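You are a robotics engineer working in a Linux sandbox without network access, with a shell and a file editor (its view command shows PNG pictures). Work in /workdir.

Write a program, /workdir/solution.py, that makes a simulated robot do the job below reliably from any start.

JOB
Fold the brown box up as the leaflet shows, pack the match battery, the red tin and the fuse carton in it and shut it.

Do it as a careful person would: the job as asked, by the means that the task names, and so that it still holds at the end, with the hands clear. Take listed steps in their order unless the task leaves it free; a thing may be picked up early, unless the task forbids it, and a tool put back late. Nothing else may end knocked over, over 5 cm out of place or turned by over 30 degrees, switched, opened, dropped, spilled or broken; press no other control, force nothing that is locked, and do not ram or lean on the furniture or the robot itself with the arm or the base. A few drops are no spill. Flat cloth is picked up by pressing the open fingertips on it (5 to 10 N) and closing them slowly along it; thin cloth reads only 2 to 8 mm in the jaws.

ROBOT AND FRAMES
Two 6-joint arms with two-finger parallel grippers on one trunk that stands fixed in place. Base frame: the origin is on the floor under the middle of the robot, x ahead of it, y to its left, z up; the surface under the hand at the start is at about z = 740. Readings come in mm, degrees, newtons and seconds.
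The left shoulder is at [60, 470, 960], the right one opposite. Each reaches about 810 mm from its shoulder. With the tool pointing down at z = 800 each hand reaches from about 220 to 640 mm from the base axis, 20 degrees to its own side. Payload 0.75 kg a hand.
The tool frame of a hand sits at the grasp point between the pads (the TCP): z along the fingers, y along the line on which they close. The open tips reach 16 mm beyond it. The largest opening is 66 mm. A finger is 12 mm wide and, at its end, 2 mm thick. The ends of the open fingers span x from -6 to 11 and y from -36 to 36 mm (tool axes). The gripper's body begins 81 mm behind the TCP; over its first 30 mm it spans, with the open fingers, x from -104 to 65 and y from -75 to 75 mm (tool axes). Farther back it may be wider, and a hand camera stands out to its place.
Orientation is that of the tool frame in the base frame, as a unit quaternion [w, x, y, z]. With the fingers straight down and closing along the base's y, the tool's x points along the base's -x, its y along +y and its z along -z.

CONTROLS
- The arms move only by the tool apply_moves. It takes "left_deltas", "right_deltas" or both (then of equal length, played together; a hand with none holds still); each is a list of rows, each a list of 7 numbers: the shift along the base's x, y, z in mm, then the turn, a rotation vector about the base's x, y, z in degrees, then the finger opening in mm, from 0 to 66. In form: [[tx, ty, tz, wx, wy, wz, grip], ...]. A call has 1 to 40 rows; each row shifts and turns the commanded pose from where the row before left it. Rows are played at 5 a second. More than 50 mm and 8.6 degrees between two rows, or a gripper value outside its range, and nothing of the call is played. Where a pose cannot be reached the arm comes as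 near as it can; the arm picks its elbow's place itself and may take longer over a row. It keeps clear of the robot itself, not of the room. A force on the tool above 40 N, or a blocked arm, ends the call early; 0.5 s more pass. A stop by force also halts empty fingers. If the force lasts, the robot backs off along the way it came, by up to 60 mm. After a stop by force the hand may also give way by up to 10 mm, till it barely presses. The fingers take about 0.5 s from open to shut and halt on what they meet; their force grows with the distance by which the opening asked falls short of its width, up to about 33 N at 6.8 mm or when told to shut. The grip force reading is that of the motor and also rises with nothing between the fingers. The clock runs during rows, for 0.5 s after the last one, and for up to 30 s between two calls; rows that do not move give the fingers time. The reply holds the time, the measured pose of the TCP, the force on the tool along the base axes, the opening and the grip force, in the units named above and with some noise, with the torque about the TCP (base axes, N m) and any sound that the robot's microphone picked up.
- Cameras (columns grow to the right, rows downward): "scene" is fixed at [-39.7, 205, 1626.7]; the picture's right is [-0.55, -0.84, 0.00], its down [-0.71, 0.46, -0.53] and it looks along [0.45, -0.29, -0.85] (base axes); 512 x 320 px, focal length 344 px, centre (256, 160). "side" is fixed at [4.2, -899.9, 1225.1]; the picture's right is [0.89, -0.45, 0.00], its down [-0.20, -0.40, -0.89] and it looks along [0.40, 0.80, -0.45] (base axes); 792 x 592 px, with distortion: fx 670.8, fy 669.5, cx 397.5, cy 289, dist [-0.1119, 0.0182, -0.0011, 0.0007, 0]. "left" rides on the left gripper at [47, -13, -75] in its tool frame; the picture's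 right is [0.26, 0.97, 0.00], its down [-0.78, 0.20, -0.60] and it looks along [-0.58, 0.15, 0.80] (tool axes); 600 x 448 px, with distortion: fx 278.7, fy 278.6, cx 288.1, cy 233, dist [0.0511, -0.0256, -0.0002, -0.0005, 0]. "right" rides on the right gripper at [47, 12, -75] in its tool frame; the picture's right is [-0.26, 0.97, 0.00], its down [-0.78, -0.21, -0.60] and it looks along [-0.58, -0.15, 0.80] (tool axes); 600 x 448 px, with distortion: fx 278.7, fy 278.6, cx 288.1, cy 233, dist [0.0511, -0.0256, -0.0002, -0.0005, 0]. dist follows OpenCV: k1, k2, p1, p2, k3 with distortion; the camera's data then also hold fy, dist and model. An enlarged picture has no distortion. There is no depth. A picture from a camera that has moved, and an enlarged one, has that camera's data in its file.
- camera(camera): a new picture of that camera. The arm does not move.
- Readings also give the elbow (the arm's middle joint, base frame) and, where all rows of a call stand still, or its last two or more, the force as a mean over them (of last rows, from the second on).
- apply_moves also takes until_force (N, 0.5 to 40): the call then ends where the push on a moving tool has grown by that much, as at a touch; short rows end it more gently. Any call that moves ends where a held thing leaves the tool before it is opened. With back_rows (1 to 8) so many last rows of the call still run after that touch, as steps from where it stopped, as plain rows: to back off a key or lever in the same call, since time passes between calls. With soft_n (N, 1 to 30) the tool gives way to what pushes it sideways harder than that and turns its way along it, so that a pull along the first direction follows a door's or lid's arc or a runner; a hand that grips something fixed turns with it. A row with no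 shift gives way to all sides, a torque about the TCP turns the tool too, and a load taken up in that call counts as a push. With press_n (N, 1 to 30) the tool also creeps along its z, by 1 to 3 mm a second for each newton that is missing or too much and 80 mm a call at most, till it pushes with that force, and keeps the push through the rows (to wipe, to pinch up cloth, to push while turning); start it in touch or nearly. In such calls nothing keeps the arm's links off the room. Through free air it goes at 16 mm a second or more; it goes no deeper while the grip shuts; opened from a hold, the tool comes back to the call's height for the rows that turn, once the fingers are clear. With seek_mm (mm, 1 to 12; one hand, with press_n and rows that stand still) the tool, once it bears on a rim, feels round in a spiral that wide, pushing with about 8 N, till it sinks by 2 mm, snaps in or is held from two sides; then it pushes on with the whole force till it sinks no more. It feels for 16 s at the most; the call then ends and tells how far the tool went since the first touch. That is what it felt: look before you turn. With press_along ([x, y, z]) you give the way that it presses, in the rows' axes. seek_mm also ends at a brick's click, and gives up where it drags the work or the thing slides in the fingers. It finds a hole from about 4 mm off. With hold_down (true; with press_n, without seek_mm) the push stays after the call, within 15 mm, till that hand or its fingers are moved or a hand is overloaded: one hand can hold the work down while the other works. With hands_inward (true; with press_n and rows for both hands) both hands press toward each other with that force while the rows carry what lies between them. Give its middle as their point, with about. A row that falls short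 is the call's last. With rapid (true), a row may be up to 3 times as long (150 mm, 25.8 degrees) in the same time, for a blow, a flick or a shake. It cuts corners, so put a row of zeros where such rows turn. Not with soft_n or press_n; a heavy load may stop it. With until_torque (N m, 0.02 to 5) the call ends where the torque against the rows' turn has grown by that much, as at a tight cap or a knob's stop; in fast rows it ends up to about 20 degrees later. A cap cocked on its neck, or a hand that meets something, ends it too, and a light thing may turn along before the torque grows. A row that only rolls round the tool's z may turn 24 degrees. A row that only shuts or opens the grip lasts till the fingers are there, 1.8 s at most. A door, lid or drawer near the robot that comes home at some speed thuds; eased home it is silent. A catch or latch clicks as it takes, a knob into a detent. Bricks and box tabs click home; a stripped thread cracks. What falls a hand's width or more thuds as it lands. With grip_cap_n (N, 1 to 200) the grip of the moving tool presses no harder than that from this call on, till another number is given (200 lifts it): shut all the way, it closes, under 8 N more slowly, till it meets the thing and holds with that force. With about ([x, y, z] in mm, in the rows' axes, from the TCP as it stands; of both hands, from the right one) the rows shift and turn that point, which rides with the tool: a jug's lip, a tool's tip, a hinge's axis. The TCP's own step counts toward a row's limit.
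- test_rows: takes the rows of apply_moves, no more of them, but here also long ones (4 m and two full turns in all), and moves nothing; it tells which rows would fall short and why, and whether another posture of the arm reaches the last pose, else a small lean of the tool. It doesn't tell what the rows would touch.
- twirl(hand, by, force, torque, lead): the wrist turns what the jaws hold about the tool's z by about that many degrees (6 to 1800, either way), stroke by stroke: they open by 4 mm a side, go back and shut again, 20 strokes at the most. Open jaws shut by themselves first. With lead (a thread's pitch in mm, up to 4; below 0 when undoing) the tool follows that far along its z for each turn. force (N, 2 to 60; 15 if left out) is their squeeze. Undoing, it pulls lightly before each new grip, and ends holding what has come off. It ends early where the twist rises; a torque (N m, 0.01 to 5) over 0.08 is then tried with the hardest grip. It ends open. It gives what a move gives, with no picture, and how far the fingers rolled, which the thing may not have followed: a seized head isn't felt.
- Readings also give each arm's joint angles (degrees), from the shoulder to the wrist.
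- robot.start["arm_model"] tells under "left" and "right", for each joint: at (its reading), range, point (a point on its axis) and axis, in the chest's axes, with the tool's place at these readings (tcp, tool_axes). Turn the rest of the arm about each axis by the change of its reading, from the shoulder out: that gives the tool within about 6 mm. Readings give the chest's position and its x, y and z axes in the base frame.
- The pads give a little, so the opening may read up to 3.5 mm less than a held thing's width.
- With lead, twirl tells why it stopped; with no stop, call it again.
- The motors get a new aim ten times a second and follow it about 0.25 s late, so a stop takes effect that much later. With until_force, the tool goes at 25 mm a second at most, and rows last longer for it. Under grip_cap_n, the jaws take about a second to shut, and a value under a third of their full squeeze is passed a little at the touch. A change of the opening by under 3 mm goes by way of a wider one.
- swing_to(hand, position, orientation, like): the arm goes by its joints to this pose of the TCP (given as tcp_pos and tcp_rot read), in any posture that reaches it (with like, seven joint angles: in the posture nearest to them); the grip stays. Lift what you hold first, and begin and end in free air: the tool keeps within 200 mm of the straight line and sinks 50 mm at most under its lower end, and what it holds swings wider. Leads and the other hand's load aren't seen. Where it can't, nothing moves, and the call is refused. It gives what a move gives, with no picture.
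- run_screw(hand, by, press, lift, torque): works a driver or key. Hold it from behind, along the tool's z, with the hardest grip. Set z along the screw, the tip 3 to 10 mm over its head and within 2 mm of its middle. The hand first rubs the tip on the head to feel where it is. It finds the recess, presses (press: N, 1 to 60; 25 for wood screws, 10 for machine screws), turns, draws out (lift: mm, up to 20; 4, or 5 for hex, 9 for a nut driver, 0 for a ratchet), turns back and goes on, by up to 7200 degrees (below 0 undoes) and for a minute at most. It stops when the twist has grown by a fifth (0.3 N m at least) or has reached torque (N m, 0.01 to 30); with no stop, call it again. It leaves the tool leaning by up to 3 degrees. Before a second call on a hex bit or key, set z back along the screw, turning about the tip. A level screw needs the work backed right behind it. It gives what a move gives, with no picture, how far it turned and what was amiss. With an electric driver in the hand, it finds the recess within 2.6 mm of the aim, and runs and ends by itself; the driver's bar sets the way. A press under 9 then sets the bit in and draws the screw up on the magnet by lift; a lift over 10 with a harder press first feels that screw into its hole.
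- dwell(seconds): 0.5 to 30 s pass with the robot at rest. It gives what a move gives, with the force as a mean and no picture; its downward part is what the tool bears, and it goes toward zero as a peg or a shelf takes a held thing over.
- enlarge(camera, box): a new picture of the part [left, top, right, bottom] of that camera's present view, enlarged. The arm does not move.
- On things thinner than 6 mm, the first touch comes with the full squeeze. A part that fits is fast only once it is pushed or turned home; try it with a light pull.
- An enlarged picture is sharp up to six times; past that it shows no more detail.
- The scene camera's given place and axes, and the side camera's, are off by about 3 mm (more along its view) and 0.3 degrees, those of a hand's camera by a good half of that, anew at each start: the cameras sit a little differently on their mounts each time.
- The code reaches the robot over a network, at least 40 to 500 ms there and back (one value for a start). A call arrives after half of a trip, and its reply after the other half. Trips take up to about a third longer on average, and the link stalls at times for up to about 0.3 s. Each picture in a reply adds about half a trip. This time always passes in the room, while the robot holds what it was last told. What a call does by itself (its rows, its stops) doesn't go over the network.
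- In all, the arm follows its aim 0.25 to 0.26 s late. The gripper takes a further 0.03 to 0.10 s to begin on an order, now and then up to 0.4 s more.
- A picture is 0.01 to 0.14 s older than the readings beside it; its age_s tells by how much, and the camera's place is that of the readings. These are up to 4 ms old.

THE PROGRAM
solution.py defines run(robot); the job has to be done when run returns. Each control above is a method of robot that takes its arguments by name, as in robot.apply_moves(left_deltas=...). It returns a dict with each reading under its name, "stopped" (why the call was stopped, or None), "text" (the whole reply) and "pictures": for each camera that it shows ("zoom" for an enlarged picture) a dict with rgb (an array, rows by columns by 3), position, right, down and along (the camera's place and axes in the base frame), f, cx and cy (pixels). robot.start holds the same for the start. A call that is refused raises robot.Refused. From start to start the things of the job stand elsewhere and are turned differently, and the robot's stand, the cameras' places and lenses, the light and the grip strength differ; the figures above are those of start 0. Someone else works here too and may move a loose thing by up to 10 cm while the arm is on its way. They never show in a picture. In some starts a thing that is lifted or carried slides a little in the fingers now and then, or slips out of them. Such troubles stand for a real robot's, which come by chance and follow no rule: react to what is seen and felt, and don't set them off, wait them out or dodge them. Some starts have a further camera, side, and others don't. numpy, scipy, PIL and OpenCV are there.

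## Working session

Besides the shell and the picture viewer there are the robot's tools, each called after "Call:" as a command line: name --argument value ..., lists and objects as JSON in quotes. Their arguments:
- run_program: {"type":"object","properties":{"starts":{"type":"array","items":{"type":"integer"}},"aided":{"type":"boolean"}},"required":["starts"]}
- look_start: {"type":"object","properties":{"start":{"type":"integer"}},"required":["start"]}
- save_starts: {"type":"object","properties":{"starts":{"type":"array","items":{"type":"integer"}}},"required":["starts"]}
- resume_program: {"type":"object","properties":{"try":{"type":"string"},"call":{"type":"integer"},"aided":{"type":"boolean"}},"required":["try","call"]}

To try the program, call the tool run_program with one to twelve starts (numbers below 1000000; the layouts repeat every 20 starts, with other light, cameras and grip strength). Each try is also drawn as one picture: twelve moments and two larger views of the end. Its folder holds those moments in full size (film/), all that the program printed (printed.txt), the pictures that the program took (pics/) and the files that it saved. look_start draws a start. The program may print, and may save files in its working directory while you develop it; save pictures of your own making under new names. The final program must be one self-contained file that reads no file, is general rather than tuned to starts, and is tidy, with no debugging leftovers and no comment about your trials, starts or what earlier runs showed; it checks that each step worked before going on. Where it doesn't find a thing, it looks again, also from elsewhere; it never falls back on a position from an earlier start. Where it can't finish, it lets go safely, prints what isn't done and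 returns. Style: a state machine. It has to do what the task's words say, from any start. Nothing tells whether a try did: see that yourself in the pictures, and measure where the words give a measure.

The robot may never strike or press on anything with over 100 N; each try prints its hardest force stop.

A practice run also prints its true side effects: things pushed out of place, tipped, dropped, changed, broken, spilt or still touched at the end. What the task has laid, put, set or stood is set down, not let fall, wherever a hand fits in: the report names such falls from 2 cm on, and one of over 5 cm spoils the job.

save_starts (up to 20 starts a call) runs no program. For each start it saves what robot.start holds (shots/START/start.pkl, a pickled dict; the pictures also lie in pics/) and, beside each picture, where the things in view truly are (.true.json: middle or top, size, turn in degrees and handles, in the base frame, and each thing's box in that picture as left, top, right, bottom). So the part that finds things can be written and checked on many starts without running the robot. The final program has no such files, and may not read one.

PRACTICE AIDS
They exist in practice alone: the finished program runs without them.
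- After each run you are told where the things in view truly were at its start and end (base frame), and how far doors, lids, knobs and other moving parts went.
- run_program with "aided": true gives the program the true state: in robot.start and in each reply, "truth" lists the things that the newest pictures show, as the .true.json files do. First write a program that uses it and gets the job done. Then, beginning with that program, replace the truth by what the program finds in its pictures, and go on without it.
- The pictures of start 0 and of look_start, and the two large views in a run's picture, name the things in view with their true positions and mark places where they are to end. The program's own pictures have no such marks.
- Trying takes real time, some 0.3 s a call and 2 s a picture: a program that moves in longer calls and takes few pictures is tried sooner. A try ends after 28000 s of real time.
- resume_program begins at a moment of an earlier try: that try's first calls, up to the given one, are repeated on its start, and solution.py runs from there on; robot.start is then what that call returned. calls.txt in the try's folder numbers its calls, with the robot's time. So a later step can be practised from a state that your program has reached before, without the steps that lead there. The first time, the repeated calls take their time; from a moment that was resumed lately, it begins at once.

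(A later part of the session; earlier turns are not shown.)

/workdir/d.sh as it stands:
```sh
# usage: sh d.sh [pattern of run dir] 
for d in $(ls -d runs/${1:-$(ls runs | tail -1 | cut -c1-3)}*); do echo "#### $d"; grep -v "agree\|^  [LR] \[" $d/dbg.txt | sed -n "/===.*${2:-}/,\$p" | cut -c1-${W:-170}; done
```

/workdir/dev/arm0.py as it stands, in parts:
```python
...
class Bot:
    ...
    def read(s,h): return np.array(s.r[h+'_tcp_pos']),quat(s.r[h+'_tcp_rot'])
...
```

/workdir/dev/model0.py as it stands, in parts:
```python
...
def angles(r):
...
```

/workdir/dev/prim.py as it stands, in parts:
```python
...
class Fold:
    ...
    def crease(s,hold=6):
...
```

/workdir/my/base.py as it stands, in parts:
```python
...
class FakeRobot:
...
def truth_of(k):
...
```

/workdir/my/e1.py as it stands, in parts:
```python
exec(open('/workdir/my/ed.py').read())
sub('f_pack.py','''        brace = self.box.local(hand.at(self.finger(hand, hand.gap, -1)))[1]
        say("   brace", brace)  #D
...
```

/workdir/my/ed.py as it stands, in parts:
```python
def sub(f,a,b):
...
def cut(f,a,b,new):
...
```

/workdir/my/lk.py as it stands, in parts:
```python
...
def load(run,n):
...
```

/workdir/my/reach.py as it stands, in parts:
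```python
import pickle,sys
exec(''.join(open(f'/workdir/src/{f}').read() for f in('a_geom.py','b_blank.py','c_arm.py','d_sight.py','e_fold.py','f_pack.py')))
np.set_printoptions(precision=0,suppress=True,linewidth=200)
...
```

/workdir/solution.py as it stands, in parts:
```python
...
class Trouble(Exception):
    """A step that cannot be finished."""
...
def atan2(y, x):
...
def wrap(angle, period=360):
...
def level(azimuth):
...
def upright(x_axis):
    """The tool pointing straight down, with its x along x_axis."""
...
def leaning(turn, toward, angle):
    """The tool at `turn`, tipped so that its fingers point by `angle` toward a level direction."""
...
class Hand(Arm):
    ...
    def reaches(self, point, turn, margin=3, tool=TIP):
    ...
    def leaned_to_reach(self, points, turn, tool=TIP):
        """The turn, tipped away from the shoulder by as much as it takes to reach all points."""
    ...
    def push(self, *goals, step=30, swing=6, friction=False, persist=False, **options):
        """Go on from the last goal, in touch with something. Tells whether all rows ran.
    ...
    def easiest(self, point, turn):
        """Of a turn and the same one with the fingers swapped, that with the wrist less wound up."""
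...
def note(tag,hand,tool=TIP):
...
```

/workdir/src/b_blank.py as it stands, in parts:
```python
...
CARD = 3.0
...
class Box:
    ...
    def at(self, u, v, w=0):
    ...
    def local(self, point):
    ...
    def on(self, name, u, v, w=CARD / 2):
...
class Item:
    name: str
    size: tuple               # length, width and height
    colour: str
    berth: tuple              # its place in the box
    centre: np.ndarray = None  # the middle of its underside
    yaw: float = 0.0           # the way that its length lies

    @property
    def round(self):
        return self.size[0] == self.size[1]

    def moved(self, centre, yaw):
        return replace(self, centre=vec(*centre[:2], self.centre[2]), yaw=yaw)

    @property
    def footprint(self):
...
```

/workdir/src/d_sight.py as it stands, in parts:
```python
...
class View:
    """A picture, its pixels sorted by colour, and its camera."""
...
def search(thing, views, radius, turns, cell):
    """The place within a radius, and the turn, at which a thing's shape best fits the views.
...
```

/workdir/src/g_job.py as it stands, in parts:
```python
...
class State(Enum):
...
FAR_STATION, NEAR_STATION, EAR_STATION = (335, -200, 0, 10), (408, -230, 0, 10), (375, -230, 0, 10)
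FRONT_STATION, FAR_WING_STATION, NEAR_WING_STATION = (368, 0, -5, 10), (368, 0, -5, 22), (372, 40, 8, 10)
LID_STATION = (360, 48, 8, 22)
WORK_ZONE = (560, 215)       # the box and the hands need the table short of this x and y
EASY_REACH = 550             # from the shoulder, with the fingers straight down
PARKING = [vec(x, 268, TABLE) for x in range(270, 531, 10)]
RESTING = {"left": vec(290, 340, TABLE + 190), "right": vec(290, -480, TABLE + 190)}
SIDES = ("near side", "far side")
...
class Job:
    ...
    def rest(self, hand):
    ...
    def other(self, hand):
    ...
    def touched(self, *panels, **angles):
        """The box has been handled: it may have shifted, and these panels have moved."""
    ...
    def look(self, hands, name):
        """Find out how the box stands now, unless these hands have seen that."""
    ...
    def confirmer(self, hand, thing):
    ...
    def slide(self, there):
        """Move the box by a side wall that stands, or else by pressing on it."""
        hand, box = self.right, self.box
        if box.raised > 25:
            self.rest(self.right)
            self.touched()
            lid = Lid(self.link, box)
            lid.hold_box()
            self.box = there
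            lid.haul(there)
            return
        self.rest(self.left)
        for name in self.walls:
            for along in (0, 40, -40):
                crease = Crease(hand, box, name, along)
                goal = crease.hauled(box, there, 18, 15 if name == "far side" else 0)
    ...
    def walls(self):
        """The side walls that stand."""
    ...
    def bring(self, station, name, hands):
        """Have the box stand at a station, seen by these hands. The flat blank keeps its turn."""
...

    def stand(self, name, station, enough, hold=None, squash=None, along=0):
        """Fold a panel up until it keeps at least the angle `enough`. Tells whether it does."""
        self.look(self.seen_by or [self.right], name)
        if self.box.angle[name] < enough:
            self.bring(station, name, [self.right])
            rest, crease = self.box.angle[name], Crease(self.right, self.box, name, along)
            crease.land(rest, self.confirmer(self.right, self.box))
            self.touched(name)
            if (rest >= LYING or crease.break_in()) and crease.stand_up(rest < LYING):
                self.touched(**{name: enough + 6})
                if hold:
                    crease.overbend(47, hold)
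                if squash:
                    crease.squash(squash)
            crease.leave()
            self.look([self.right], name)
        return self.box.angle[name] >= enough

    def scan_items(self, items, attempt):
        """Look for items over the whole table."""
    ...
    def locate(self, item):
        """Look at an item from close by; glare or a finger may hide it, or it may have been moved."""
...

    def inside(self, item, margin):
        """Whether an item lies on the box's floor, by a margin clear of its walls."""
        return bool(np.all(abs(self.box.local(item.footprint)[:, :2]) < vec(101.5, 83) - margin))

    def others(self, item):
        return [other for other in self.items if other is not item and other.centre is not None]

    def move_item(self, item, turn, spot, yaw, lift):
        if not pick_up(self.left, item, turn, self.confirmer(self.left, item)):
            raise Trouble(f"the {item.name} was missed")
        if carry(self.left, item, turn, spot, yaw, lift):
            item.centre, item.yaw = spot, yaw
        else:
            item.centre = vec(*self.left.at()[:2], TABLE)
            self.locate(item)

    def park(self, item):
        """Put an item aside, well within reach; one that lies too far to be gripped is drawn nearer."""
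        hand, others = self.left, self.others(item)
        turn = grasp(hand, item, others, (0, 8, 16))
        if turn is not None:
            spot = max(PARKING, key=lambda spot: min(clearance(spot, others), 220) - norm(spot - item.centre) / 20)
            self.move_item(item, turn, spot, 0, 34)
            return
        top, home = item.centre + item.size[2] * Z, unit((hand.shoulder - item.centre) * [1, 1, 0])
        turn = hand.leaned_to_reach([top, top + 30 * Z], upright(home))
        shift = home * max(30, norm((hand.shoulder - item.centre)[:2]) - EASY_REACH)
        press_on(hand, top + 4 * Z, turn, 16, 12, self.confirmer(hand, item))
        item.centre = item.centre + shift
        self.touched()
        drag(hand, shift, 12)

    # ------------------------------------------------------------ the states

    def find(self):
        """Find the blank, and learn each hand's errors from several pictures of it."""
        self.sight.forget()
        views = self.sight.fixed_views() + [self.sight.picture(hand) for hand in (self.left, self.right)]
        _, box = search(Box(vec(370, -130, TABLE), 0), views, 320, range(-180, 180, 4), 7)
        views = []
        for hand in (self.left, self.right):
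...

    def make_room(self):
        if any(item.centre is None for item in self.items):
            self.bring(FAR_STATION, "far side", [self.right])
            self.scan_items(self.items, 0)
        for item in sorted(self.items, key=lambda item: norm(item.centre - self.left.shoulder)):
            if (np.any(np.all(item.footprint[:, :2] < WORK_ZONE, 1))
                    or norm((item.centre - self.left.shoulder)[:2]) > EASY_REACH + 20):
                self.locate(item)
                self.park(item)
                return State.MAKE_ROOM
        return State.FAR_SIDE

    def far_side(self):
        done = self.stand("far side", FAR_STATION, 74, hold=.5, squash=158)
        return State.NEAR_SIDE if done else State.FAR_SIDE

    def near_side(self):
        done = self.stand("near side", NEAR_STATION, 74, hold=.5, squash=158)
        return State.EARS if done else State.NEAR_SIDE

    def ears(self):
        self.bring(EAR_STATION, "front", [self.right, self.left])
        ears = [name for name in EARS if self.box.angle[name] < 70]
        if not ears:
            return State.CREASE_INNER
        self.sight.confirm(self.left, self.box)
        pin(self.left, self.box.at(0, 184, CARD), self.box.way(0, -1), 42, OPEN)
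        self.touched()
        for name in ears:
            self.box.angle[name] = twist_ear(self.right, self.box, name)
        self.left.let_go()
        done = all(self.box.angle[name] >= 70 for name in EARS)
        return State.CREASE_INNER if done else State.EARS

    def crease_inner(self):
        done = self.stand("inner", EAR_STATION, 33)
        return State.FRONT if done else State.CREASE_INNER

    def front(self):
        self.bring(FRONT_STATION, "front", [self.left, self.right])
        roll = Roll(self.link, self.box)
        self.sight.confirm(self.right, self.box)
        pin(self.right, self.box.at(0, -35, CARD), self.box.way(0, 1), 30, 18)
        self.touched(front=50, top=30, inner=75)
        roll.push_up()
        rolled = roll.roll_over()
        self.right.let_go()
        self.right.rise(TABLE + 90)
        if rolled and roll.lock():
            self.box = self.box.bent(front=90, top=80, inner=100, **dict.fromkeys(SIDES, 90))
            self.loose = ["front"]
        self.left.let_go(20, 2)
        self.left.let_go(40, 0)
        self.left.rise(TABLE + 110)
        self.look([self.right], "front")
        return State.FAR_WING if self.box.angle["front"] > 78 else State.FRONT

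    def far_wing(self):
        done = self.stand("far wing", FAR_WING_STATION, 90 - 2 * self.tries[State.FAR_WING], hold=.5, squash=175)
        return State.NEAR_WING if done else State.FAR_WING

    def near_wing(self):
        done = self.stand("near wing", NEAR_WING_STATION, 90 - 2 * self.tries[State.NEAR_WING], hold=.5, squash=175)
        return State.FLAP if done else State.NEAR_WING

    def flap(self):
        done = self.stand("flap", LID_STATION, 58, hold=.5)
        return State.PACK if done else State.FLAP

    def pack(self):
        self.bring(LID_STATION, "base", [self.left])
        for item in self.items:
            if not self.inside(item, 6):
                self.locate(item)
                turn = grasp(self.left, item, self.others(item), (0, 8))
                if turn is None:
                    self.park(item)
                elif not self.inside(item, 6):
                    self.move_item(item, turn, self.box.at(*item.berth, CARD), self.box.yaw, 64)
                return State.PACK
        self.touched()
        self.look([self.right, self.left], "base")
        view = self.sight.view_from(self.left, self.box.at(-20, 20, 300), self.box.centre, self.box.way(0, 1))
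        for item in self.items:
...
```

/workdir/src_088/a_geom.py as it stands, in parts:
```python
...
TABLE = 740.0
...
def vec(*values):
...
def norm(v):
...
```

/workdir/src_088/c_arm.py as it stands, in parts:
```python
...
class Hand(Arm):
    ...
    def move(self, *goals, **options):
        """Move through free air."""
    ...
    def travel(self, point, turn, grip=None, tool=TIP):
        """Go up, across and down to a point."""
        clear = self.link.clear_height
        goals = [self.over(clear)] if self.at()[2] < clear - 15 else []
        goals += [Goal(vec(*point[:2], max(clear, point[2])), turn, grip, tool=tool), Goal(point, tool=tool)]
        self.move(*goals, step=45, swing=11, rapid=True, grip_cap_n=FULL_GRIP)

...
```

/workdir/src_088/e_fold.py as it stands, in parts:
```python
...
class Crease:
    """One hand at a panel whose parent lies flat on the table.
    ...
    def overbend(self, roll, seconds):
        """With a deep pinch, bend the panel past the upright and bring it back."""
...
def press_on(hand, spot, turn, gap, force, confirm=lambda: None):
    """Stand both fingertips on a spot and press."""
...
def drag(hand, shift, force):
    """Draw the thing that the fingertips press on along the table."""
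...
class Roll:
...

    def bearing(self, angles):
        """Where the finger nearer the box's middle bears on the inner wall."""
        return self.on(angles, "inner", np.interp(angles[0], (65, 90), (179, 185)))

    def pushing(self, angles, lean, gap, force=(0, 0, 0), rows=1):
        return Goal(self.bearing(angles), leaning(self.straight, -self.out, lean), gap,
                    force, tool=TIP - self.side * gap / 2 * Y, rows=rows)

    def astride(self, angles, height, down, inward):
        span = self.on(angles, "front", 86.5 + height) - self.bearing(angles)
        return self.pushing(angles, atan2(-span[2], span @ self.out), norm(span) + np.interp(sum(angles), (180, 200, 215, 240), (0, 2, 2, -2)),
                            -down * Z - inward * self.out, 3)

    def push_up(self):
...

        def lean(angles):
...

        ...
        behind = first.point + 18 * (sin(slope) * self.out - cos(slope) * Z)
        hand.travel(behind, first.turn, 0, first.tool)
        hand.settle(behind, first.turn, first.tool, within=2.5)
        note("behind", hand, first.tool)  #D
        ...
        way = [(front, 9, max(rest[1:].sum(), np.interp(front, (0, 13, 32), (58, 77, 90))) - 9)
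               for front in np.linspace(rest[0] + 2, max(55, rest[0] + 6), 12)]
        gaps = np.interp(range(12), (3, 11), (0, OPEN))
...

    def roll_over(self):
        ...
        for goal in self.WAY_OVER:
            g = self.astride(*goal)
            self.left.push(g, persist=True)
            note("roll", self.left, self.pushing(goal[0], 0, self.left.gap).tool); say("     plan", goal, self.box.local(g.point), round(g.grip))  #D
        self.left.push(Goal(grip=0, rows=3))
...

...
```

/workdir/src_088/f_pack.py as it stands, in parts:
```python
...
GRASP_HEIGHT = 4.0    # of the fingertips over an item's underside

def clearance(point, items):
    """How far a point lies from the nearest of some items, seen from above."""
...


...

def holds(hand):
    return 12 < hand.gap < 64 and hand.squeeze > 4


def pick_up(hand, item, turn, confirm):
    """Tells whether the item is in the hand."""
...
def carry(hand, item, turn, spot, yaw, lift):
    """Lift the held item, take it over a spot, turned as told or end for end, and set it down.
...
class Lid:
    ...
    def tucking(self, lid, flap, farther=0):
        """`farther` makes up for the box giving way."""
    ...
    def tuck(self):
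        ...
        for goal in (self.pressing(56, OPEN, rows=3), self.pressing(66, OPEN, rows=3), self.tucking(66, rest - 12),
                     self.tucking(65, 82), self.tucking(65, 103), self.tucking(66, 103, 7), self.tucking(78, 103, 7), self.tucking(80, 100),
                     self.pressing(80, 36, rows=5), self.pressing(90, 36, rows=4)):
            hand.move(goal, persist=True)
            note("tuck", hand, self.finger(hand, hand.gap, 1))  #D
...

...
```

```bash
cd /workdir && python3 my/ri.py 088_start25 088_start34 088_start38 | head -32; cat > my/sc.py <<'E'
exec(open('/workdir/my/base.py').read())
def say(*a): pass
for k in list(range(1000,1020)):
    try: S=pickle.load(open(f'/workdir/shots/{k}/start.pkl','rb'))
    except Exception: continue
    T=truth_of(k); line=str(k); t0=time.time()
    views=[View(S['pictures'][n]) for n in S['pictures'] if n not in('left','right')]; dt=time.time()-t0
    for name,size,col in (("match battery",(96,34,19),"black"),("red tin",(50,50,22),"red"),("fuse carton",(62,42,21),"yellow")):
        o=Item(name,size,col,(0,0),vec(430,130,TABLE),0)
        sc,g=search(o,views,330,[0] if o.round else range(0,180,15),4)
        line+=f' | {col} {sc:.2f} err {norm(g.centre[:2]-T[name]["centre"][:2]) if name in T else -1:4.0f}'
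    print(line,len(views),'%.2f'%dt)
E
python3 my/sc.py
```

```text
088_start25 03 plain  | b 0.90 [269. 190.]* | t 0.87 [392.  88.]  | c 0.35 [341. 308.] 
088_start25 04 red    | b 0.34 [429. -20.]  | t 0.95 [393.  88.]* | c 1.07 [477. 132.] 
088_start25 05 yellow | b 0.34 [520.  20.]  | t 0.63 [527. 268.]  | c 1.05 [478. 133.]*
088_start25 21 plain  | b 0.93 [266. 270.]* | t 0.31 [337. 375.]  | c 0.93 [408. 269.] 
088_start25 22 red    | b 0.34 [621. 377.]  | t 0.94 [528. 269.]* | c 0.38 [414. 271.] 
088_start25 23 yellow | b 0.35 [504. 374.]  | t 0.32 [482. 369.]  | c 0.98 [409. 270.]*
088_start25 25 plain  | b 0.86 [365.  17.]* | t 0.89 [316.  70.]  | c 1.13 [394.  77.] 
088_start25 26 red    | b 0.86 [365.  17.]  | t 0.83 [317.  70.]* | c 1.11 [395.  77.] 
088_start25 27 yellow | b 0.87 [365.  17.]  | t 0.87 [316.  70.]  | c 1.11 [395.  78.]*
088_start34 03 red    | b 0.87 [255. 291.]  | t 0.81 [276. 155.]* | c 0.86 [392. 179.] 
088_start34 04 yellow | b 0.35 [470. 304.]  | t 0.67 [533. 260.]  | c 0.81 [393. 178.]*
088_start34 20 plain  | b 0.90 [255. 297.]* | t 0.32 [256. 321.]  | c 0.77 [389. 267.] 
088_start34 21 red    | b 0.36 [439. 158.]  | t 0.77 [533. 263.]* | c 0.77 [403. 272.] 
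088_start34 22 yellow | b 0.35 [475. 371.]  | t 0.31 [452. 365.]  | c 0.78 [388. 267.]*
088_start34 24 plain  | b 0.83 [360.   5.]* | t 0.79 [314.  57.]  | c 1.07 [395.  70.] 
088_start34 25 red    | b 0.82 [360.   6.]  | t 0.77 [313.  57.]* | c 1.06 [394.  70.] 
088_start34 26 yellow | b 0.83 [363.   6.]  | t 0.79 [314.  58.]  | c 1.07 [395.  71.]*
088_start38 22 plain  | b 0.90 [269. 288.]* | t 0.31 [337. 392.]  | c 0.35 [343. 400.] 
088_start38 24 plain  | b 0.35 [360. 399.]* | t 0.88 [443. 297.]  | c 0.35 [343. 401.] 
088_start38 25 plain  | b 0.43 [237. 201.]* | t 0.34 [209. 197.]  | c 0.35 [221. 200.] 
088_start38 26 plain  | b 0.83 [238. 200.]* | t 0.34 [170. 116.]  | c 0.41 [166. 122.] 
088_start38 27 plain  | b 0.81 [236. 200.]* | t 0.35 [155. 127.]  | c 0.35 [151. 128.] 
088_start38 28 plain  | b 0.82 [237. 200.]* | t 0.30 [299. 302.]  | c 0.34 [249.  88.] 
088_start38 29 plain  | b 0.79 [236. 200.]* | t 0.28 [252.  75.]  | c 0.34 [251.  68.] 
088_start38 30 plain  | b 0.33 [665.  98.]* | t 0.32 [599. -10.]  | c 0.39 [689. -44.] 
088_start38 31 plain  | b 0.39 [668. -68.]* | t 0.28 [663.  84.]  | c 0.33 [670.  86.] 
088_start38 33 plain  | b 0.36 [719.  -2.]* | t 0.31 [599.  -9.]  | c 0.37 [684. -45.] 
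088_start38 34 plain  | b 0.33 [587.  -9.]* | t 0.29 [588.  -9.]  | c 0.31 [583.  -8.] 
088_start38 35 plain  | b 0.85 [237. 199.]* | t 0.36 [166. 102.]  | c 0.35 [168. 108.] 
088_start38 36 plain  | b 0.81 [237. 200.]* | t 0.34 [153. 113.]  | c 0.38 [152. 117.] 
088_start38 37 plain  | b 0.84 [238. 200.]* | t 0.30 [298. 296.]  | c 0.36 [304. 305.] 
088_start38 38 plain  | b 0.80 [237. 200.]* | t 0.33 [154. 132.]  | c 0.37 [151. 120.] 
1000 | black 0.47 err    4 | red 0.59 err    4 | yellow 0.68 err    1 2 0.11
1001 | black 0.65 err    6 | red 0.72 err    4 | yellow 0.95 err    3 2 0.10
1002 | black 0.57 err    8 | red 0.71 err    7 | yellow 0.86 err    8 2 0.10
1003 | black 0.57 err   11 | red 0.46 err    3 | yellow 0.95 err    3 2 0.10
1004 | black 0.32 err  566 | red 0.55 err   23 | yellow 0.79 err   25 2 0.09
1005 | black 0.61 err    1 | red 0.64 err    4 | yellow 0.79 err    5 2 0.10
1006 | black 0.60 err    9 | red 0.66 err    8 | yellow 0.59 err    4 2 0.10
1007 | black 0.51 err    6 | red 0.63 err    1 | yellow 0.73 err    4 2 0.10
1008 | black 0.77 err    4 | red 0.79 err    5 | yellow 0.96 err    3 2 0.10
1009 | black 0.41 err    4 | red 0.62 err    6 | yellow 0.59 err    2 2 0.10
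1010 | black 0.44 err    6 | red 0.54 err    2 | yellow 0.96 err    1 2 0.10
1011 | black 0.60 err    3 | red 0.69 err    2 | yellow 0.91 err    3 2 0.09
1012 | black 0.71 err    3 | red 0.67 err    1 | yellow 0.91 err    2 2 0.09
1014 | black 0.56 err    3 | red 0.36 err    5 | yellow 0.54 err    0 2 0.09
1015 | black 0.52 err    9 | red 0.65 err   21 | yellow 0.88 err   18 2 0.09
1016 | black 0.51 err    3 | red 0.67 err    7 | yellow 0.70 err    7 2 0.09
1017 | black 0.72 err    9 | red 0.75 err   11 | yellow 0.86 err   12 2 0.08
1018 | black 0.41 err    1 | red 0.50 err    2 | yellow 0.92 err    2 2 0.09
1019 | black 0.46 err    8 | red 0.67 err    6 | yellow 0.84 err    9 2 0.08
```

```bash
cd /workdir && python3 - <<'E'
exec(open('/workdir/my/ed.py').read())
sub('b_blank.py','''    size: tuple               # length, width and height
    colour: str
    berth: tuple              # its place in the box
    centre: np.ndarray = None  # the middle of its underside
    yaw: float = 0.0           # the way that its length lies
''','''    size: tuple                 # length, width and height
    colour: str
    berth: tuple                # its place in the box
    centre: np.ndarray = None   # the middle of its underside
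    yaw: float = 0.0            # the way that its length lies
    dropped: bool = False       # it slipped from the fingers and has not been set down since
''')
cut('f_pack.py','def clearance(','def holds(','''def clearance(point, outlines):
    """How far a point lies from the nearest of some outlines, seen from above."""
    return min([-cv2.pointPolygonTest(np.float32(outline[:, :2]), tuple(point[:2].tolist()), True)
                for outline in outlines] + [np.inf])


def grasp(hand, item, obstacles, pitches):
    """The most upright way, and of those the roomiest, to hold an item across its width, or None."""
    away = atan2(*(item.centre - hand.shoulder)[1::-1])
    yaws = away + vec(0, 30, -30, 60, -60, 90) if item.round else [away + wrap(item.yaw - away, 180)]
    point, half = item.centre + GRASP_HEIGHT * Z, item.size[1] / 2 + 10

    def room(turn):
        return min(20, *[clearance(point + side * turn[:, 1], obstacles) for side in (-half, half)])

    for pitch in pitches:
        turns = [hand.easiest(point, leaning(upright(level(yaw)), level(yaw), pitch)) for yaw in yaws]
        turns = [turn for turn in turns
                 if room(turn) > 2 and all(hand.reaches(point + up * Z, turn) for up in (0, 70))]
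        if turns:
            return max(turns, key=room)
    return None


''')
cut('g_job.py','    def inside(self','    # ------------------------------------------------------------ the states','''    def inside(self, item, margin):
        """Whether an item lies on the box's floor, by a margin clear of its walls."""
        corners = self.box.local(item.footprint)[:, :2]
        return bool(np.all(abs(corners - FLOOR_MIDDLE) < FLOOR_HALF - margin))

    def obstacles(self, item):
        """The outlines of the other items, and of the panels that stand."""
        return ([other.footprint for other in self.items if other is not item]
                + [corners for corners in self.box.corners() if corners[:, 2].max() > TABLE + 20])

    def move_item(self, item, turn, spot, yaw, lift):
        if not pick_up(self.left, item, turn, self.confirmer(self.left, item)):
            raise Trouble(f"the {item.name} was missed")
        item.dropped = not carry(self.left, item, turn, spot, yaw, lift)
        if item.dropped:
            item.centre = vec(*self.left.at()[:2], TABLE)
            self.touched()
            self.locate(item)
        else:
            item.centre, item.yaw = spot, yaw

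    def draw_item(self, item, spot, most):
        """Draw an item that cannot be gripped toward a spot, by pressing on it."""
        hand, top, way = self.left, item.centre + item.size[2] * Z, (spot - item.centre) * [1, 1, 0]
        shift = way * min(1, most / max(1, norm(way)))
        turn = hand.leaned_to_reach([top, top + 30 * Z], upright(hand.shoulder - top))
        press_on(hand, top + 4 * Z, turn, 16, 12, self.confirmer(hand, item))
        item.centre, item.dropped = item.centre + shift, False
        self.touched()
        drag(hand, shift, 12)

    def park(self, item):
        """Put an item aside, well within reach."""
        obstacles = self.obstacles(item)
        turn = grasp(self.left, item, obstacles, (0, 8, 16))
        spot = max(PARKING, key=lambda spot: min(clearance(spot, obstacles), 220) - norm(spot - item.centre) / 20)
        if turn is None:
            self.draw_item(item, np.mean(PARKING, 0), max(30, self.distance(item) - EASY_REACH))
        else:
            self.move_item(item, turn, spot, 0, 34)

    def distance(self, item):
        """From the left shoulder, seen from above."""
        return norm((item.centre - self.left.shoulder)[:2])

''')
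cut('g_job.py','    def make_room(self','    def ears(self','''    def make_room(self):
        if any(item.centre is None for item in self.items):
            self.bring(FAR_STATION, "far side", [self.right])
            self.scan_items(self.items, 0)
            for item in self.items:
                self.locate(item)
        for item in sorted(self.items, key=self.distance):
            if np.any(np.all(item.footprint[:, :2] < WORK_ZONE, 1)) or self.distance(item) > EASY_REACH + 20:
                self.locate(item)
                self.park(item)
                return State.MAKE_ROOM
        return State.FAR_SIDE

    def far_side(self):
        enough = 75 - 2 * self.tries[State.FAR_SIDE]
        return State.NEAR_SIDE if self.stand("far side", FAR_STATION, enough, 158) else State.FAR_SIDE

    def near_side(self):
        enough = 75 - 2 * self.tries[State.NEAR_SIDE]
        return State.EARS if self.stand("near side", NEAR_STATION, enough, 158) else State.NEAR_SIDE

''')
cut('g_job.py','    def crease_inner(self','    def front(self','''    def crease_inner(self):
        return State.FRONT if self.stand("inner", EAR_STATION, 33, overbend=False) else State.CREASE_INNER

''')
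cut('g_job.py','    def far_wing(self','        self.touched()\n        self.look([self.right, self.left], "base")\n        view','''    def far_wing(self):
        enough = 90 - 2 * self.tries[State.FAR_WING]
        return State.NEAR_WING if self.stand("far wing", FAR_WING_STATION, enough, 175) else State.FAR_WING

    def near_wing(self):
        enough = 90 - 2 * self.tries[State.NEAR_WING]
        return State.FLAP if self.stand("near wing", NEAR_WING_STATION, enough, 175) else State.NEAR_WING

    def flap(self):
        return State.PACK if self.stand("flap", LID_STATION, 58) else State.FLAP

    def pack(self):
        self.bring(LID_STATION, "base", [self.left])
        for item in self.items:
            if item.dropped or not self.inside(item, 6):
                self.locate(item)
                turn = grasp(self.left, item, self.obstacles(item), (0, 8))
                berth = self.box.at(*item.berth, CARD)
                if turn is not None:
                    self.move_item(item, turn, berth, self.box.yaw, 70)
                elif self.inside(item, -6):
                    self.draw_item(item, berth, 30)
                else:
                    self.park(item)
                return State.PACK
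''')
sub('g_job.py','''    def stand(self, name, station, enough, hold=None, squash=None, along=0):
        """Fold a panel up until it keeps at least the angle `enough`. Tells whether it does."""''','''    def stand(self, name, station, enough, squash=None, overbend=True):
        """Fold a panel up, and on to the angle `squash`. Tells whether it keeps the angle `enough`."""''')
sub('g_job.py','Crease(self.right, self.box, name, along)','Crease(self.right, self.box, name)')
sub('g_job.py','''                if hold:
                    crease.overbend(47, hold)''','''                if overbend:
                    crease.overbend(47, .5)''')
sub('g_job.py','''RESTING = {''','''FLOOR_MIDDLE, FLOOR_HALF = vec(0, -3), vec(101.5, 80)      # of the folded box, inside
RESTING = {''')
cut('e_fold.py','    def bearing(self','    def pushing(','''    def bearing(self, angles):
        """Where the finger nearer the box's middle bears on the inner wall.

        While it alone lifts the front wall, it grips only if it bears near the crease.
        """
        return self.on(angles, "inner", np.interp(angles[0], (60, 70, 90), (170, 180, 185)))

''')
sub('e_fold.py','''max(55, rest[0] + 6), 12)''','''max(59, rest[0] + 6), 12)''')
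sub('e_fold.py','''        return self.pushing(angles, atan2(-span[2], span @ self.out), norm(span) + np.interp(sum(angles), (180, 200, 215, 240), (0, 2, 2, -2)),
                            -down * Z - inward * self.out, 3)''','''        gap = norm(span) + np.interp(sum(angles), (180, 200, 215, 240), (0, 2, 2, -2))
        return self.pushing(angles, atan2(-span[2], span @ self.out), gap, -down * Z - inward * self.out, 3)''')
sub('e_fold.py','''            g = self.astride(*goal)
            self.left.push(g, persist=True)
            note("roll", self.left, self.pushing(goal[0], 0, self.left.gap).tool); say("     plan", goal, self.box.local(g.point), round(g.grip))  #D''','''            self.left.push(self.astride(*goal), persist=True)
            note("roll", self.left, self.pushing(goal[0], 0, self.left.gap).tool); say("     plan", goal, self.box.local(self.astride(*goal).point))  #D''')
sub('f_pack.py','''                     self.tucking(65, 82), self.tucking(65, 103), self.tucking(66, 103, 7), self.tucking(78, 103, 7), self.tucking(80, 100),
''','''                     self.tucking(65, 82), self.tucking(65, 103), self.tucking(66, 103, 7),
                     self.tucking(78, 103, 7), self.tucking(80, 100),
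''')
E
sh fin.sh; grep -n "others(" src/*.py; grep -n "=====" runs/088_start38/dbg.txt | sed -n 6,9p; sh mk.sh FAR_WING 088_start38 298; tail -3 solution.py
```

```text
solution.py: 570 long 119
solution.py: 598 long 111
solution.py: 800 long 111
solution.py: 821 long 117
solution.py: 981 long 111
solution.py: 1273 long 115
solution.py: 1367 long 112
solution.py: 1406 long 115
solution.py: 1697 long 114
115:===== 203 337.4 EARS
145:===== 262 457.1 CREASE_INNER
171:===== 298 523.3 FRONT
214:===== 350 608.9 FRONT
    job.run(state)
STOP='FAR_WING'
RESUME=('088_start38',298)
```

Call:
resume_program --try "088_start38" --call 298 --aided true

```text
start 38: the program ran to its end; ended at 718 s after 119 calls; force stops 2, the hardest at 40 N; side effects: none; picture: runs/089_start38/film.png
truly, at the start (base frame, mm): brown box middle [356.0, -1.0, 741.0], turned 179.0 degrees; match battery middle [269.0, 285.0, 749.0], turned -75.0 degrees; brown box inside top [356.0, -3.0, 743.0], turned 179.0 degrees; red tin middle [438.0, 291.0, 751.0], turned 45.0 degrees; fuse carton middle [584.0, 311.0, 750.0], turned -160.0 degrees; brown box inner wall middle [358.0, 169.0, 741.0], turned to -0.0 degrees (shut 90.0, open 0.0); brown box right side middle [229.0, 1.0, 741.0], turned to 0.0 degrees (shut 90.0, open 0.0); brown box wall top middle [357.0, 140.0, 741.0], turned to -0.0 degrees (shut 90.0, open 0.0); brown box right front ear middle [230.0, 113.0, 741.0], turned to -0.0 degrees (shut 90.0, open 0.0); brown box front wall middle [357.0, 111.0, 741.0], turned to -0.0 degrees (shut 90.0, open 0.0); brown box right back ear middle [228.0, -111.0, 741.0], turned to 0.0 degrees (shut 90.0, open 0.0); brown box back wall middle [354.0, -113.0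, 741.0], turned to -0.0 degrees (shut 90.0, open 0.0); brown box left front ear middle [484.0, 110.0, 741.0], turned to -0.0 degrees (shut 90.0, open 0.0); brown box left side middle [483.0, -2.0, 741.0], turned to 0.0 degrees (shut 90.0, open 0.0); brown box right lid wing middle [236.0, -222.0, 741.0], turned to 0.0 degrees (shut 90.0, open 0.0); brown box left back ear middle [481.0, -114.0, 741.0], turned to 0.0 degrees (shut 90.0, open 0.0)
truly, at the end (base frame, mm): brown box middle [365.0, -1.0, 742.0], turned 174.0 degrees; match battery middle [269.0, 285.0, 749.0], turned -75.0 degrees; brown box inside top [365.0, -3.0, 743.0], turned 174.0 degrees; red tin middle [438.0, 291.0, 751.0], turned 45.0 degrees; fuse carton middle [584.0, 311.0, 750.0], turned -160.0 degrees; brown box wall top middle [374.0, 82.0, 793.0], turned to 80.7 degrees (shut 90.0, open 0.0); brown box right back ear middle [282.0, -79.0, 768.0], turned to 82.8 degrees (shut 90.0, open 0.0); brown box right side middle [264.0, 10.0, 767.0], turned to 88.9 degrees (shut 90.0, open 0.0); brown box left back ear middle [428.0, -95.0, 768.0], turned to 83.3 degrees (shut 90.0, open 0.0); brown box inner wall middle [374.0, 78.0, 769.0], turned to 98.4 degrees (shut 90.0, open 0.0); brown box left side middle [466.0, -12.0, 767.0], turned to 88.9 degrees (shut 90.0, open 0.0); brown box front wall middle [375.0, 85.0, 767.0], turned to 89.5 degrees (shut 90.0, open 0.0); brown box right front ear middle [302.0, 90.0, 768.0], turned to 89.6 degrees (shut 90.0, open 0.0); brown box left front ear middle [446.0, 74.0, 768.0], turned to 89.6 degrees (shut 90.0, open 0.0); brown box back wall middle [352.0, -113.0, 742.0], turned to -0.1 degrees (shut 90.0, open 0.0); brown box lid middle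 [340.0, -219.0, 741.0], turned to 0.1 degrees (shut 90.0, open 0.0)
truly, parts that move: brown box inner wall turns from 90 (shut) to 0 (open) degrees: -0 at the start, -0 to 122.2 on the way, 98.4 at the end; brown box right side turns from 90 (shut) to 0 (open) degrees: 0 at the start, 0 to 145.4 on the way, 88.9 at the end; brown box wall top turns from 90 (shut) to 0 (open) degrees: -0 at the start, -0.7 to 82.2 on the way, 80.7 at the end; brown box right front ear turns from 90 (shut) to 0 (open) degrees: -0 at the start, -17.4 to 160.2 on the way, 89.6 at the end; brown box front wall turns from 90 (shut) to 0 (open) degrees: -0 at the start, -4.1 to 91.8 on the way, 89.5 at the end; brown box right back ear turns from 90 (shut) to 0 (open) degrees: 0 at the start, -17.5 to 160.2 on the way, 82.8 at the end; brown box back wall turns from 90 (shut) to 0 (open) degrees: -0 at the start, -1.5 to 0.6 on the way, -0.1 at the end; brown box left front ear turns from 90 (shut) to 0 (open) degrees: -0 at the start, -14.8 to 161.7 on the way, 89.6 at the end
```

```bash
cd /workdir && W=150 sh d.sh '' FRONT | grep -v "plan"
```

```text
#### runs/089_start38
===== 0 523.5 FRONT
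4 530.9   pinched in [-0.3 15.6] out [ 3.5 15.6] phi 1 F [2. 2. 2.] g 1.8 32.9 inner:42 nfe:84 ffe:84 ns:90 fs:80 nbe:84 fbe:84 | 364 -238 0
5 534.9 R hauled [-97.7   0.5  19.1] F [-3. -7.  3.] g 1.8 33.6  | 367 -2 -6
6 535.9 R hauled [-100.6   -0.1   19. ] F [ 4. 12. -2.] g 1.8 32.7  | 364 -2 -6
8 539.0   left in [-21.6  77.6] out [24.1 77.5] phi -0 F [-0. -0. -5.] g 43.9 0.1 ns:82 | 364 -1 -6
18 554.5 LOOK 1 fs:82 ns:83 ffe:88 nfe:88 fbe:87 nbe:89 inner:44 | 369.5 3.0 -4.8   TRUE inner:42 nfe:84 ffe:84 ns:82 fs:80 nbe:84 fbe:84 | 364 -1 -6
22 561.8 R pressed [ -0.2 -38.3   6.3] F [-1. -6. 21.] g 18.3 0.3  | 364 -1 -6
   >> 23 stopped in row 8 (left hand): the force on the tool passed its limit at 40 N (the readings are from after the stop); the commanded pose is no
25 566.4 L behind [ 53.  181.1  18.6] F [-5.  1.  2.] g 0.0 0.0  | 365 -2 -6
27 570.6 L up [ 52.7 144.2  40.4] F [-0.  1. -6.] g 0.0 0.0 inner:57 top:5 front:10 | 363 -12 -7
28 572.5 L up [ 57.2 119.5  60.8] F [-6.  6.  1.] g 32.4 0.0 inner:70 top:8 front:22 | 365 -16 -8 tilt 1
29 575.0 L up [52.9 91.4 67.7] F [ 1.  2. -4.] g 65.4 0.0 inner:65 top:7 | 357 -47 -11
30 576.6 L behind the front [49.7 92.6 67.7] F [0. 0. 2.] g 65.4 0.1 inner:60 front:20 | 355 -53 -11
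31 578.0 L roll [49.7 70.  79.5] F [-6.  4.  3.] g 46.3 0.5 inner:47 top:0 front:8 | 353 -67 -12
32 579.4 L roll [42.9 54.3 68.2] F [ 1.  1. -4.] g 50.4 0.2 inner:42 | 352 -71 -12
33 581.5 L roll [43.6 44.8 64.4] F [ 1. -1. -4.] g 51.3 0.6  | 351 -74 -13
34 583.0 L roll [47.5 45.7 57.1] F [-6.  4.  1.] g 49.7 0.0  | 351 -74 -13
35 584.3 L roll [45.3 47.  41.7] F [-6.  6.  2.] g 49.7 0.1  | 351 -74 -13
36 586.2 L roll [43.8 49.5 30.2] F [ 2. -1.  1.] g 46.5 0.0  | 351 -74 -13
37 587.6 L roll [43.1 57.1 22.2] F [-7.  4.  2.] g 39.9 0.0  | 351 -74 -13
38 589.0 L roll [43.9 61.  17.7] F [-7.  5.  2.] g 30.8 0.0  | 351 -74 -13
39 590.4 L roll [45.3 66.9 15.1] F [-7.  5.  2.] g 20.9 0.0  | 352 -74 -13
40 592.3 L roll [46.5 70.2 14.1] F [-6.  5.  2.] g 13.6 1.0 inner:55 top:4 | 355 -70 -12
41 594.2 L roll [47.9 76.7 14.6] F [-7.  5.  2.] g 7.0 2.2 inner:65 | 366 -67 -8
42 595.6 L rolled [50.5 78.1 17.7] F [0. 0. 2.] g 2.0 25.3 inner:69 top:7 front:12 | 371 -67 -7
52 611.0 LOOK 2 fs:82 ns:83 ffe:87 nfe:87 fbe:87 nbe:89 front:8 top:1 inner:44 | 378.1 -72.0 -7.6   TRUE inner:42 nfe:83 ffe:83 front:10 ns:81 fs:80 n
===== 52 611.0 FRONT
56 618.3   pinched in [-3.9 18.4] out [-0.3 18.4] phi 0 F [0. 3. 2.] g 1.6 33.0 top:1 ns:90 | 373 -76 -9
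57 620.1 R hauled [-98.6  -2.7  21.3] F [ -2. -10.   8.] g 1.6 33.1  | 365 -4 -7
58 621.1 R hauled [-99.7   0.8  21.1] F [ -2. -10.   7.] g 1.6 33.1  | 364 1 -6
60 624.0   left in [-3.9 68.5] out [41.7 68.5] phi -0 F [ 0.  0. -4.] g 43.6 0.1 ns:82 | 364 1 -6
70 639.4 LOOK 3 fs:82 ns:83 ffe:86 nfe:87 fbe:86 nbe:89 front:8 top:1 inner:44 | 370.0 5.6 -5.4   TRUE inner:42 nfe:83 ffe:83 front:10 ns:82 fs:80 nbe
74 646.5 R pressed [  0.9 -35.5   6.4] F [ 1.  2. 18.] g 17.7 0.0  | 364 1 -6
76 649.9 L behind [ 52.1 179.2  27.7] F [ 1.  0. -4.] g 0.0 25.8  | 364 1 -6
78 654.3 L up [ 56.8 139.6  50.1] F [ 0.  4. -5.] g 0.0 26.0 inner:63 top:6 front:26 | 364 1 -6
79 656.2 L up [ 55.9 113.   66.5] F [-4.  5.  5.] g 32.8 0.0 inner:68 front:49 | 364 1 -6
80 658.7 L up [54.5 94.9 68.4] F [ 2.  2. -1.] g 66.0 0.0 inner:79 top:10 front:58 | 364 1 -6
81 660.3 L behind the front [47.4 91.9 66.6] F [4. 2. 5.] g 66.1 0.1 inner:86 front:56 | 364 1 -6
82 661.7 L roll [46.2 70.7 75.7] F [-4.  6.  4.] g 46.4 2.0 inner:70 nfe:87 top:5 ffe:86 front:77 | 364 1 -6
83 663.6 L roll [44.9 57.6 66.8] F [1. 3. 0.] g 50.5 1.0 inner:79 nfe:89 top:7 ffe:88 front:86 | 364 1 -6
84 664.9 L roll [44.2 48.5 62. ] F [-1.  4. -0.] g 52.0 1.2 nfe:100 ffe:98 front:92 ns:80 | 364 1 -6
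85 666.8 L roll [45.4 43.4 56.9] F [-4.  5.  6.] g 51.2 5.2 inner:86 top:8 | 364 1 -6
   >> 86 stopped in row 3 (left hand): the held thing left the tool; the commanded pose is now the measured one
87 670.4 L roll [46.9 43.3 50.4] F [ 1. -1.  7.] g 50.0 3.8 inner:98 nfe:94 ffe:93 front:89 | 365 0 -6
   >> 88 stopped in row 3 (left hand): the held thing left the tool; the commanded pose is now the measured one
89 673.0 L roll [46.7 49.7 35.9] F [ 3. -2.  6.] g 46.9 1.0 inner:116 nfe:90 ffe:90 ns:83 fs:83 | 364 1 -6
90 674.3 L roll [46.5 53.2 32.5] F [-3.  1.  9.] g 41.0 3.5 inner:118 top:13 | 364 2 -6
91 676.2 L roll [46.3 59.2 26. ] F [-6.  5. 10.] g 32.1 9.5 top:25 ns:85 fs:85 | 364 2 -6
92 678.1 L roll [46.6 67.2 19.8] F [-4.  4.  7.] g 22.0 6.1 inner:122 top:37 | 364 1 -6
93 680.1 L roll [46.9 73.2 15.8] F [-7.  6.  6.] g 14.0 6.2 top:49 ns:87 fs:87 | 364 0 -6
94 681.5 L roll [47.1 78.3 14.1] F [-7.  5.  4.] g 8.5 14.4 top:58 | 364 0 -6
95 682.8 L rolled [47.8 82.4 14.8] F [-3.  2.  0.] g 8.4 14.0  | 364 0 -7
106 697.6 R press 36 [-87.4  79.2  58.6] F [ 2.  7. 26.] g 9.4 0.2 inner:118 top:61 | 365 -1 -7
107 699.0 L draw [48.1 81.5 12.8] F [ 3. -3. 14.] g 8.6 15.0 inner:110 top:70 | 365 -1 -6
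   >> 108 heard: click, click
   >> 109 stopped in row 3 (right hand): the force on the tool passed its limit at 40 N (the readings are from after the stop); the commanded pose is 
109 701.6 R press 42 [-88.   79.4  56.4] F [1. 3. 2.] g 9.5 0.1 inner:98 top:82 ns:89 fs:89 | 365 -1 -6 tilt 1
119 717.0 LOOK 4 fs:91 ns:89 ffe:82 nfe:82 fbe:87 nbe:89 front:90 top:79 inner:100 | 371.4 3.5 -5.8   TRUE inner:98 nfe:90 top:81 ffe:90 front:90 ns:8
===== 119 717.0 FAR_WING
```

```bash
cd /workdir && python3 - <<'E'
exec(open('/workdir/my/ed.py').read())
sub('c_arm.py','''        """Go up, across and down to a point."""''','''        """Go up, across and down to a point. Tells whether the way was free."""''')
sub('c_arm.py','''        self.move(*goals, step=45, swing=11''','''        return self.move(*goals, step=45, swing=11''')
sub('e_fold.py','''        hand.travel(behind, first.turn, 0, first.tool)
''','''        if not hand.travel(behind - 30 * first.turn[:, 2], first.turn, 0, first.tool):
            raise Trouble("the way to the inner wall is blocked")
''')
E
sh mk.sh FAR_WING 088_start38 298
```

```text
(no output)
```

Call:
resume_program --try "088_start38" --call 298 --aided true

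```text
start 38: the program ran to its end; ended at 627 s after 64 calls; force stops 0; side effects: none; picture: runs/090_start38/film.png
truly, at the start (base frame, mm): brown box middle [356.0, -1.0, 741.0], turned 179.0 degrees; match battery middle [269.0, 285.0, 749.0], turned -75.0 degrees; brown box inside top [356.0, -3.0, 743.0], turned 179.0 degrees; red tin middle [438.0, 291.0, 751.0], turned 45.0 degrees; fuse carton middle [584.0, 311.0, 750.0], turned -160.0 degrees; brown box inner wall middle [358.0, 169.0, 741.0], turned to -0.0 degrees (shut 90.0, open 0.0); brown box right side middle [229.0, 1.0, 741.0], turned to 0.0 degrees (shut 90.0, open 0.0); brown box wall top middle [357.0, 140.0, 741.0], turned to -0.0 degrees (shut 90.0, open 0.0); brown box right front ear middle [230.0, 113.0, 741.0], turned to -0.0 degrees (shut 90.0, open 0.0); brown box front wall middle [357.0, 111.0, 741.0], turned to -0.0 degrees (shut 90.0, open 0.0); brown box right back ear middle [228.0, -111.0, 741.0], turned to 0.0 degrees (shut 90.0, open 0.0); brown box back wall middle [354.0, -113.0, 741.0], turned to -0.0 degrees (shut 90.0, open 0.0); brown box left front ear middle [484.0, 110.0, 741.0], turned to -0.0 degrees (shut 90.0, open 0.0); brown box left side middle [483.0, -2.0, 741.0], turned to 0.0 degrees (shut 90.0, open 0.0); brown box right lid wing middle [236.0, -222.0, 741.0], turned to 0.0 degrees (shut 90.0, open 0.0); brown box left back ear middle [481.0, -114.0, 741.0], turned to 0.0 degrees (shut 90.0, open 0.0)
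truly, at the end (base frame, mm): brown box middle [365.0, -5.0, 742.0], turned 173.0 degrees; match battery middle [269.0, 285.0, 749.0], turned -75.0 degrees; brown box inside top [365.0, -7.0, 743.0], turned 173.0 degrees; red tin middle [438.0, 291.0, 751.0], turned 45.0 degrees; fuse carton middle [584.0, 311.0, 750.0], turned -160.0 degrees; brown box wall top middle [375.0, 78.0, 793.0], turned to 79.0 degrees (shut 90.0, open 0.0); brown box right back ear middle [282.0, -83.0, 768.0], turned to 83.8 degrees (shut 90.0, open 0.0); brown box right side middle [264.0, 6.0, 767.0], turned to 88.8 degrees (shut 90.0, open 0.0); brown box inner wall middle [374.0, 74.0, 769.0], turned to 100.1 degrees (shut 90.0, open 0.0); brown box left back ear middle [429.0, -99.0, 768.0], turned to 84.3 degrees (shut 90.0, open 0.0); brown box front wall middle [375.0, 81.0, 767.0], turned to 89.5 degrees (shut 90.0, open 0.0); brown box left side middle [467.0, -17.0, 767.0], turned to 88.8 degrees (shut 90.0, open 0.0); brown box right front ear middle [303.0, 86.0, 768.0], turned to 89.6 degrees (shut 90.0, open 0.0); brown box left front ear middle [447.0, 69.0, 768.0], turned to 89.6 degrees (shut 90.0, open 0.0); brown box back wall middle [352.0, -117.0, 742.0], turned to -0.0 degrees (shut 90.0, open 0.0); brown box lid middle [340.0, -223.0, 741.0], turned to 0.0 degrees (shut 90.0, open 0.0)
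truly, parts that move: brown box inner wall turns from 90 (shut) to 0 (open) degrees: -0 at the start, -0 to 121.6 on the way, 100.1 at the end; brown box right side turns from 90 (shut) to 0 (open) degrees: 0 at the start, 0 to 90 on the way, 88.8 at the end; brown box wall top turns from 90 (shut) to 0 (open) degrees: -0 at the start, -0 to 80.5 on the way, 79 at the end; brown box right front ear turns from 90 (shut) to 0 (open) degrees: -0 at the start, -0 to 96.1 on the way, 89.6 at the end; brown box front wall turns from 90 (shut) to 0 (open) degrees: -0 at the start, -0 to 91.3 on the way, 89.5 at the end; brown box right back ear turns from 90 (shut) to 0 (open) degrees: 0 at the start, 0 to 83.8 on the way, 83.8 at the end; brown box back wall turns from 90 (shut) to 0 (open) degrees: -0 at the start, -0 to 0.1 on the way, -0 at the end; brown box left front ear turns from 90 (shut) to 0 (open) degrees: -0 at the start, -0 to 95.2 on the way, 89.6 at the end
```

```bash
cd /workdir && W=150 sh d.sh '' FRONT | grep -v "plan"
```

```text
#### runs/090_start38
===== 0 523.5 FRONT
4 530.8   pinched in [-1.7 17.2] out [ 2.3 17.3] phi 0 F [3. 2. 1.] g 2.0 33.1 inner:42 nfe:84 ffe:84 ns:90 fs:80 nbe:84 fbe:84 | 365 -238 0
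5 534.8 R hauled [-96.5   0.2  20.7] F [ -3. -10.   8.] g 2.0 32.7  | 368 -3 -7
6 535.8 R hauled [-98.    0.2  20.6] F [ 5. 10.  3.] g 2.0 33.0  | 366 -2 -6
8 538.8   left in [-26.   79.5] out [19.9 79. ] phi -1 F [ 1.  0. -4.] g 44.1 0.2 ns:82 | 366 -2 -6
18 554.2 LOOK 1 fs:82 ns:83 ffe:88 nfe:87 fbe:87 nbe:89 inner:44 | 372.0 2.5 -5.0   TRUE inner:42 nfe:84 ffe:84 ns:82 fs:80 nbe:84 fbe:84 | 366 -2 -6
22 561.3 R pressed [ -0.  -37.5   6.1] F [-2. -4. 19.] g 18.2 0.0  | 366 -2 -6
25 565.5 L behind [ 52.9 181.9  18.9] F [ 1. -0.  2.] g 0.0 25.5  | 366 -1 -6
27 569.6 L up [ 53.1 147.   40.3] F [-1.  3. -6.] g 0.0 25.5 inner:66 top:8 front:14 | 366 -1 -6
28 571.5 L up [ 53.4 112.4  62.8] F [-6.  6.  3.] g 32.6 0.2 inner:77 top:10 front:45 | 366 -1 -6
29 573.7 L up [53.8 95.8 68.3] F [ 0.  3. -0.] g 66.0 0.2 front:58 | 366 -1 -6
30 575.3 L behind the front [53.4 92.9 68.3] F [3. 2. 5.] g 66.1 0.1 inner:79 front:60 | 366 -1 -6
31 576.7 L roll [49.6 72.7 78.6] F [-3.  5.  4.] g 46.7 1.5 inner:66 nfe:87 top:5 ffe:86 front:77 | 366 -1 -6
32 578.0 L roll [46.7 60.  68.7] F [ 1.  3. -2.] g 50.8 1.4 inner:78 top:8 front:82 | 366 -1 -6
33 579.4 L roll [44.9 49.2 64.3] F [ 1.  5. -0.] g 52.6 2.4 nfe:91 ffe:91 front:91 | 366 -1 -6
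34 581.0 L roll [45.4 44.6 57.3] F [-5.  6.  4.] g 52.8 0.2 inner:85 nfe:96 top:10 ffe:95 | 366 -1 -6
35 582.9 L roll [46.3 44.7 47.7] F [-5.  4.  9.] g 49.5 2.0 inner:98 nfe:92 ffe:91 | 366 -1 -6
36 584.8 L roll [46.5 46.9 41.7] F [ 1.  3. 16.] g 47.7 6.1 inner:105 | 366 -1 -6
37 586.7 L roll [47.  51.9 35.9] F [-4.  6. 17.] g 41.8 9.9 inner:111 nfe:90 top:15 fs:83 | 366 -1 -6
38 588.2 L roll [47.3 56.6 29.6] F [-7.  7. 17.] g 34.1 18.5 inner:114 top:24 ns:84 | 366 -1 -6
39 589.6 L roll [47.4 63.3 23.7] F [-7.  7. 15.] g 25.8 26.3 inner:116 top:36 fs:86 | 366 -1 -6
40 591.6 L roll [47.8 74.3 16.9] F [-7.  9. 10.] g 14.3 6.7 inner:122 top:49 ns:87 fs:87 | 366 -1 -6
41 593.5 L roll [48.  80.  14.4] F [-7.  9.  7.] g 8.1 13.8 top:59 | 367 -2 -6
42 594.9 L rolled [48.3 83.9 14.4] F [-3.  6.  5.] g 8.1 12.7 inner:120 | 367 -2 -6
53 609.7 R press 36 [-85.8  80.5  58.9] F [ 0.  4. 26.] g 10.0 0.7 inner:118 top:61 | 365 -5 -7
   >> 54 heard: click, click
54 611.1 L draw [48.5 79.3 12.1] F [-3.  2. 14.] g 8.7 14.3 inner:100 top:80 | 365 -5 -7
64 626.7 LOOK 2 fs:91 ns:89 ffe:83 nfe:82 fbe:88 nbe:89 front:90 top:79 inner:100 | 371.5 -0.9 -5.9   TRUE inner:100 nfe:90 top:79 ffe:90 front:90 ns:
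===== 64 626.7 FAR_WING
```

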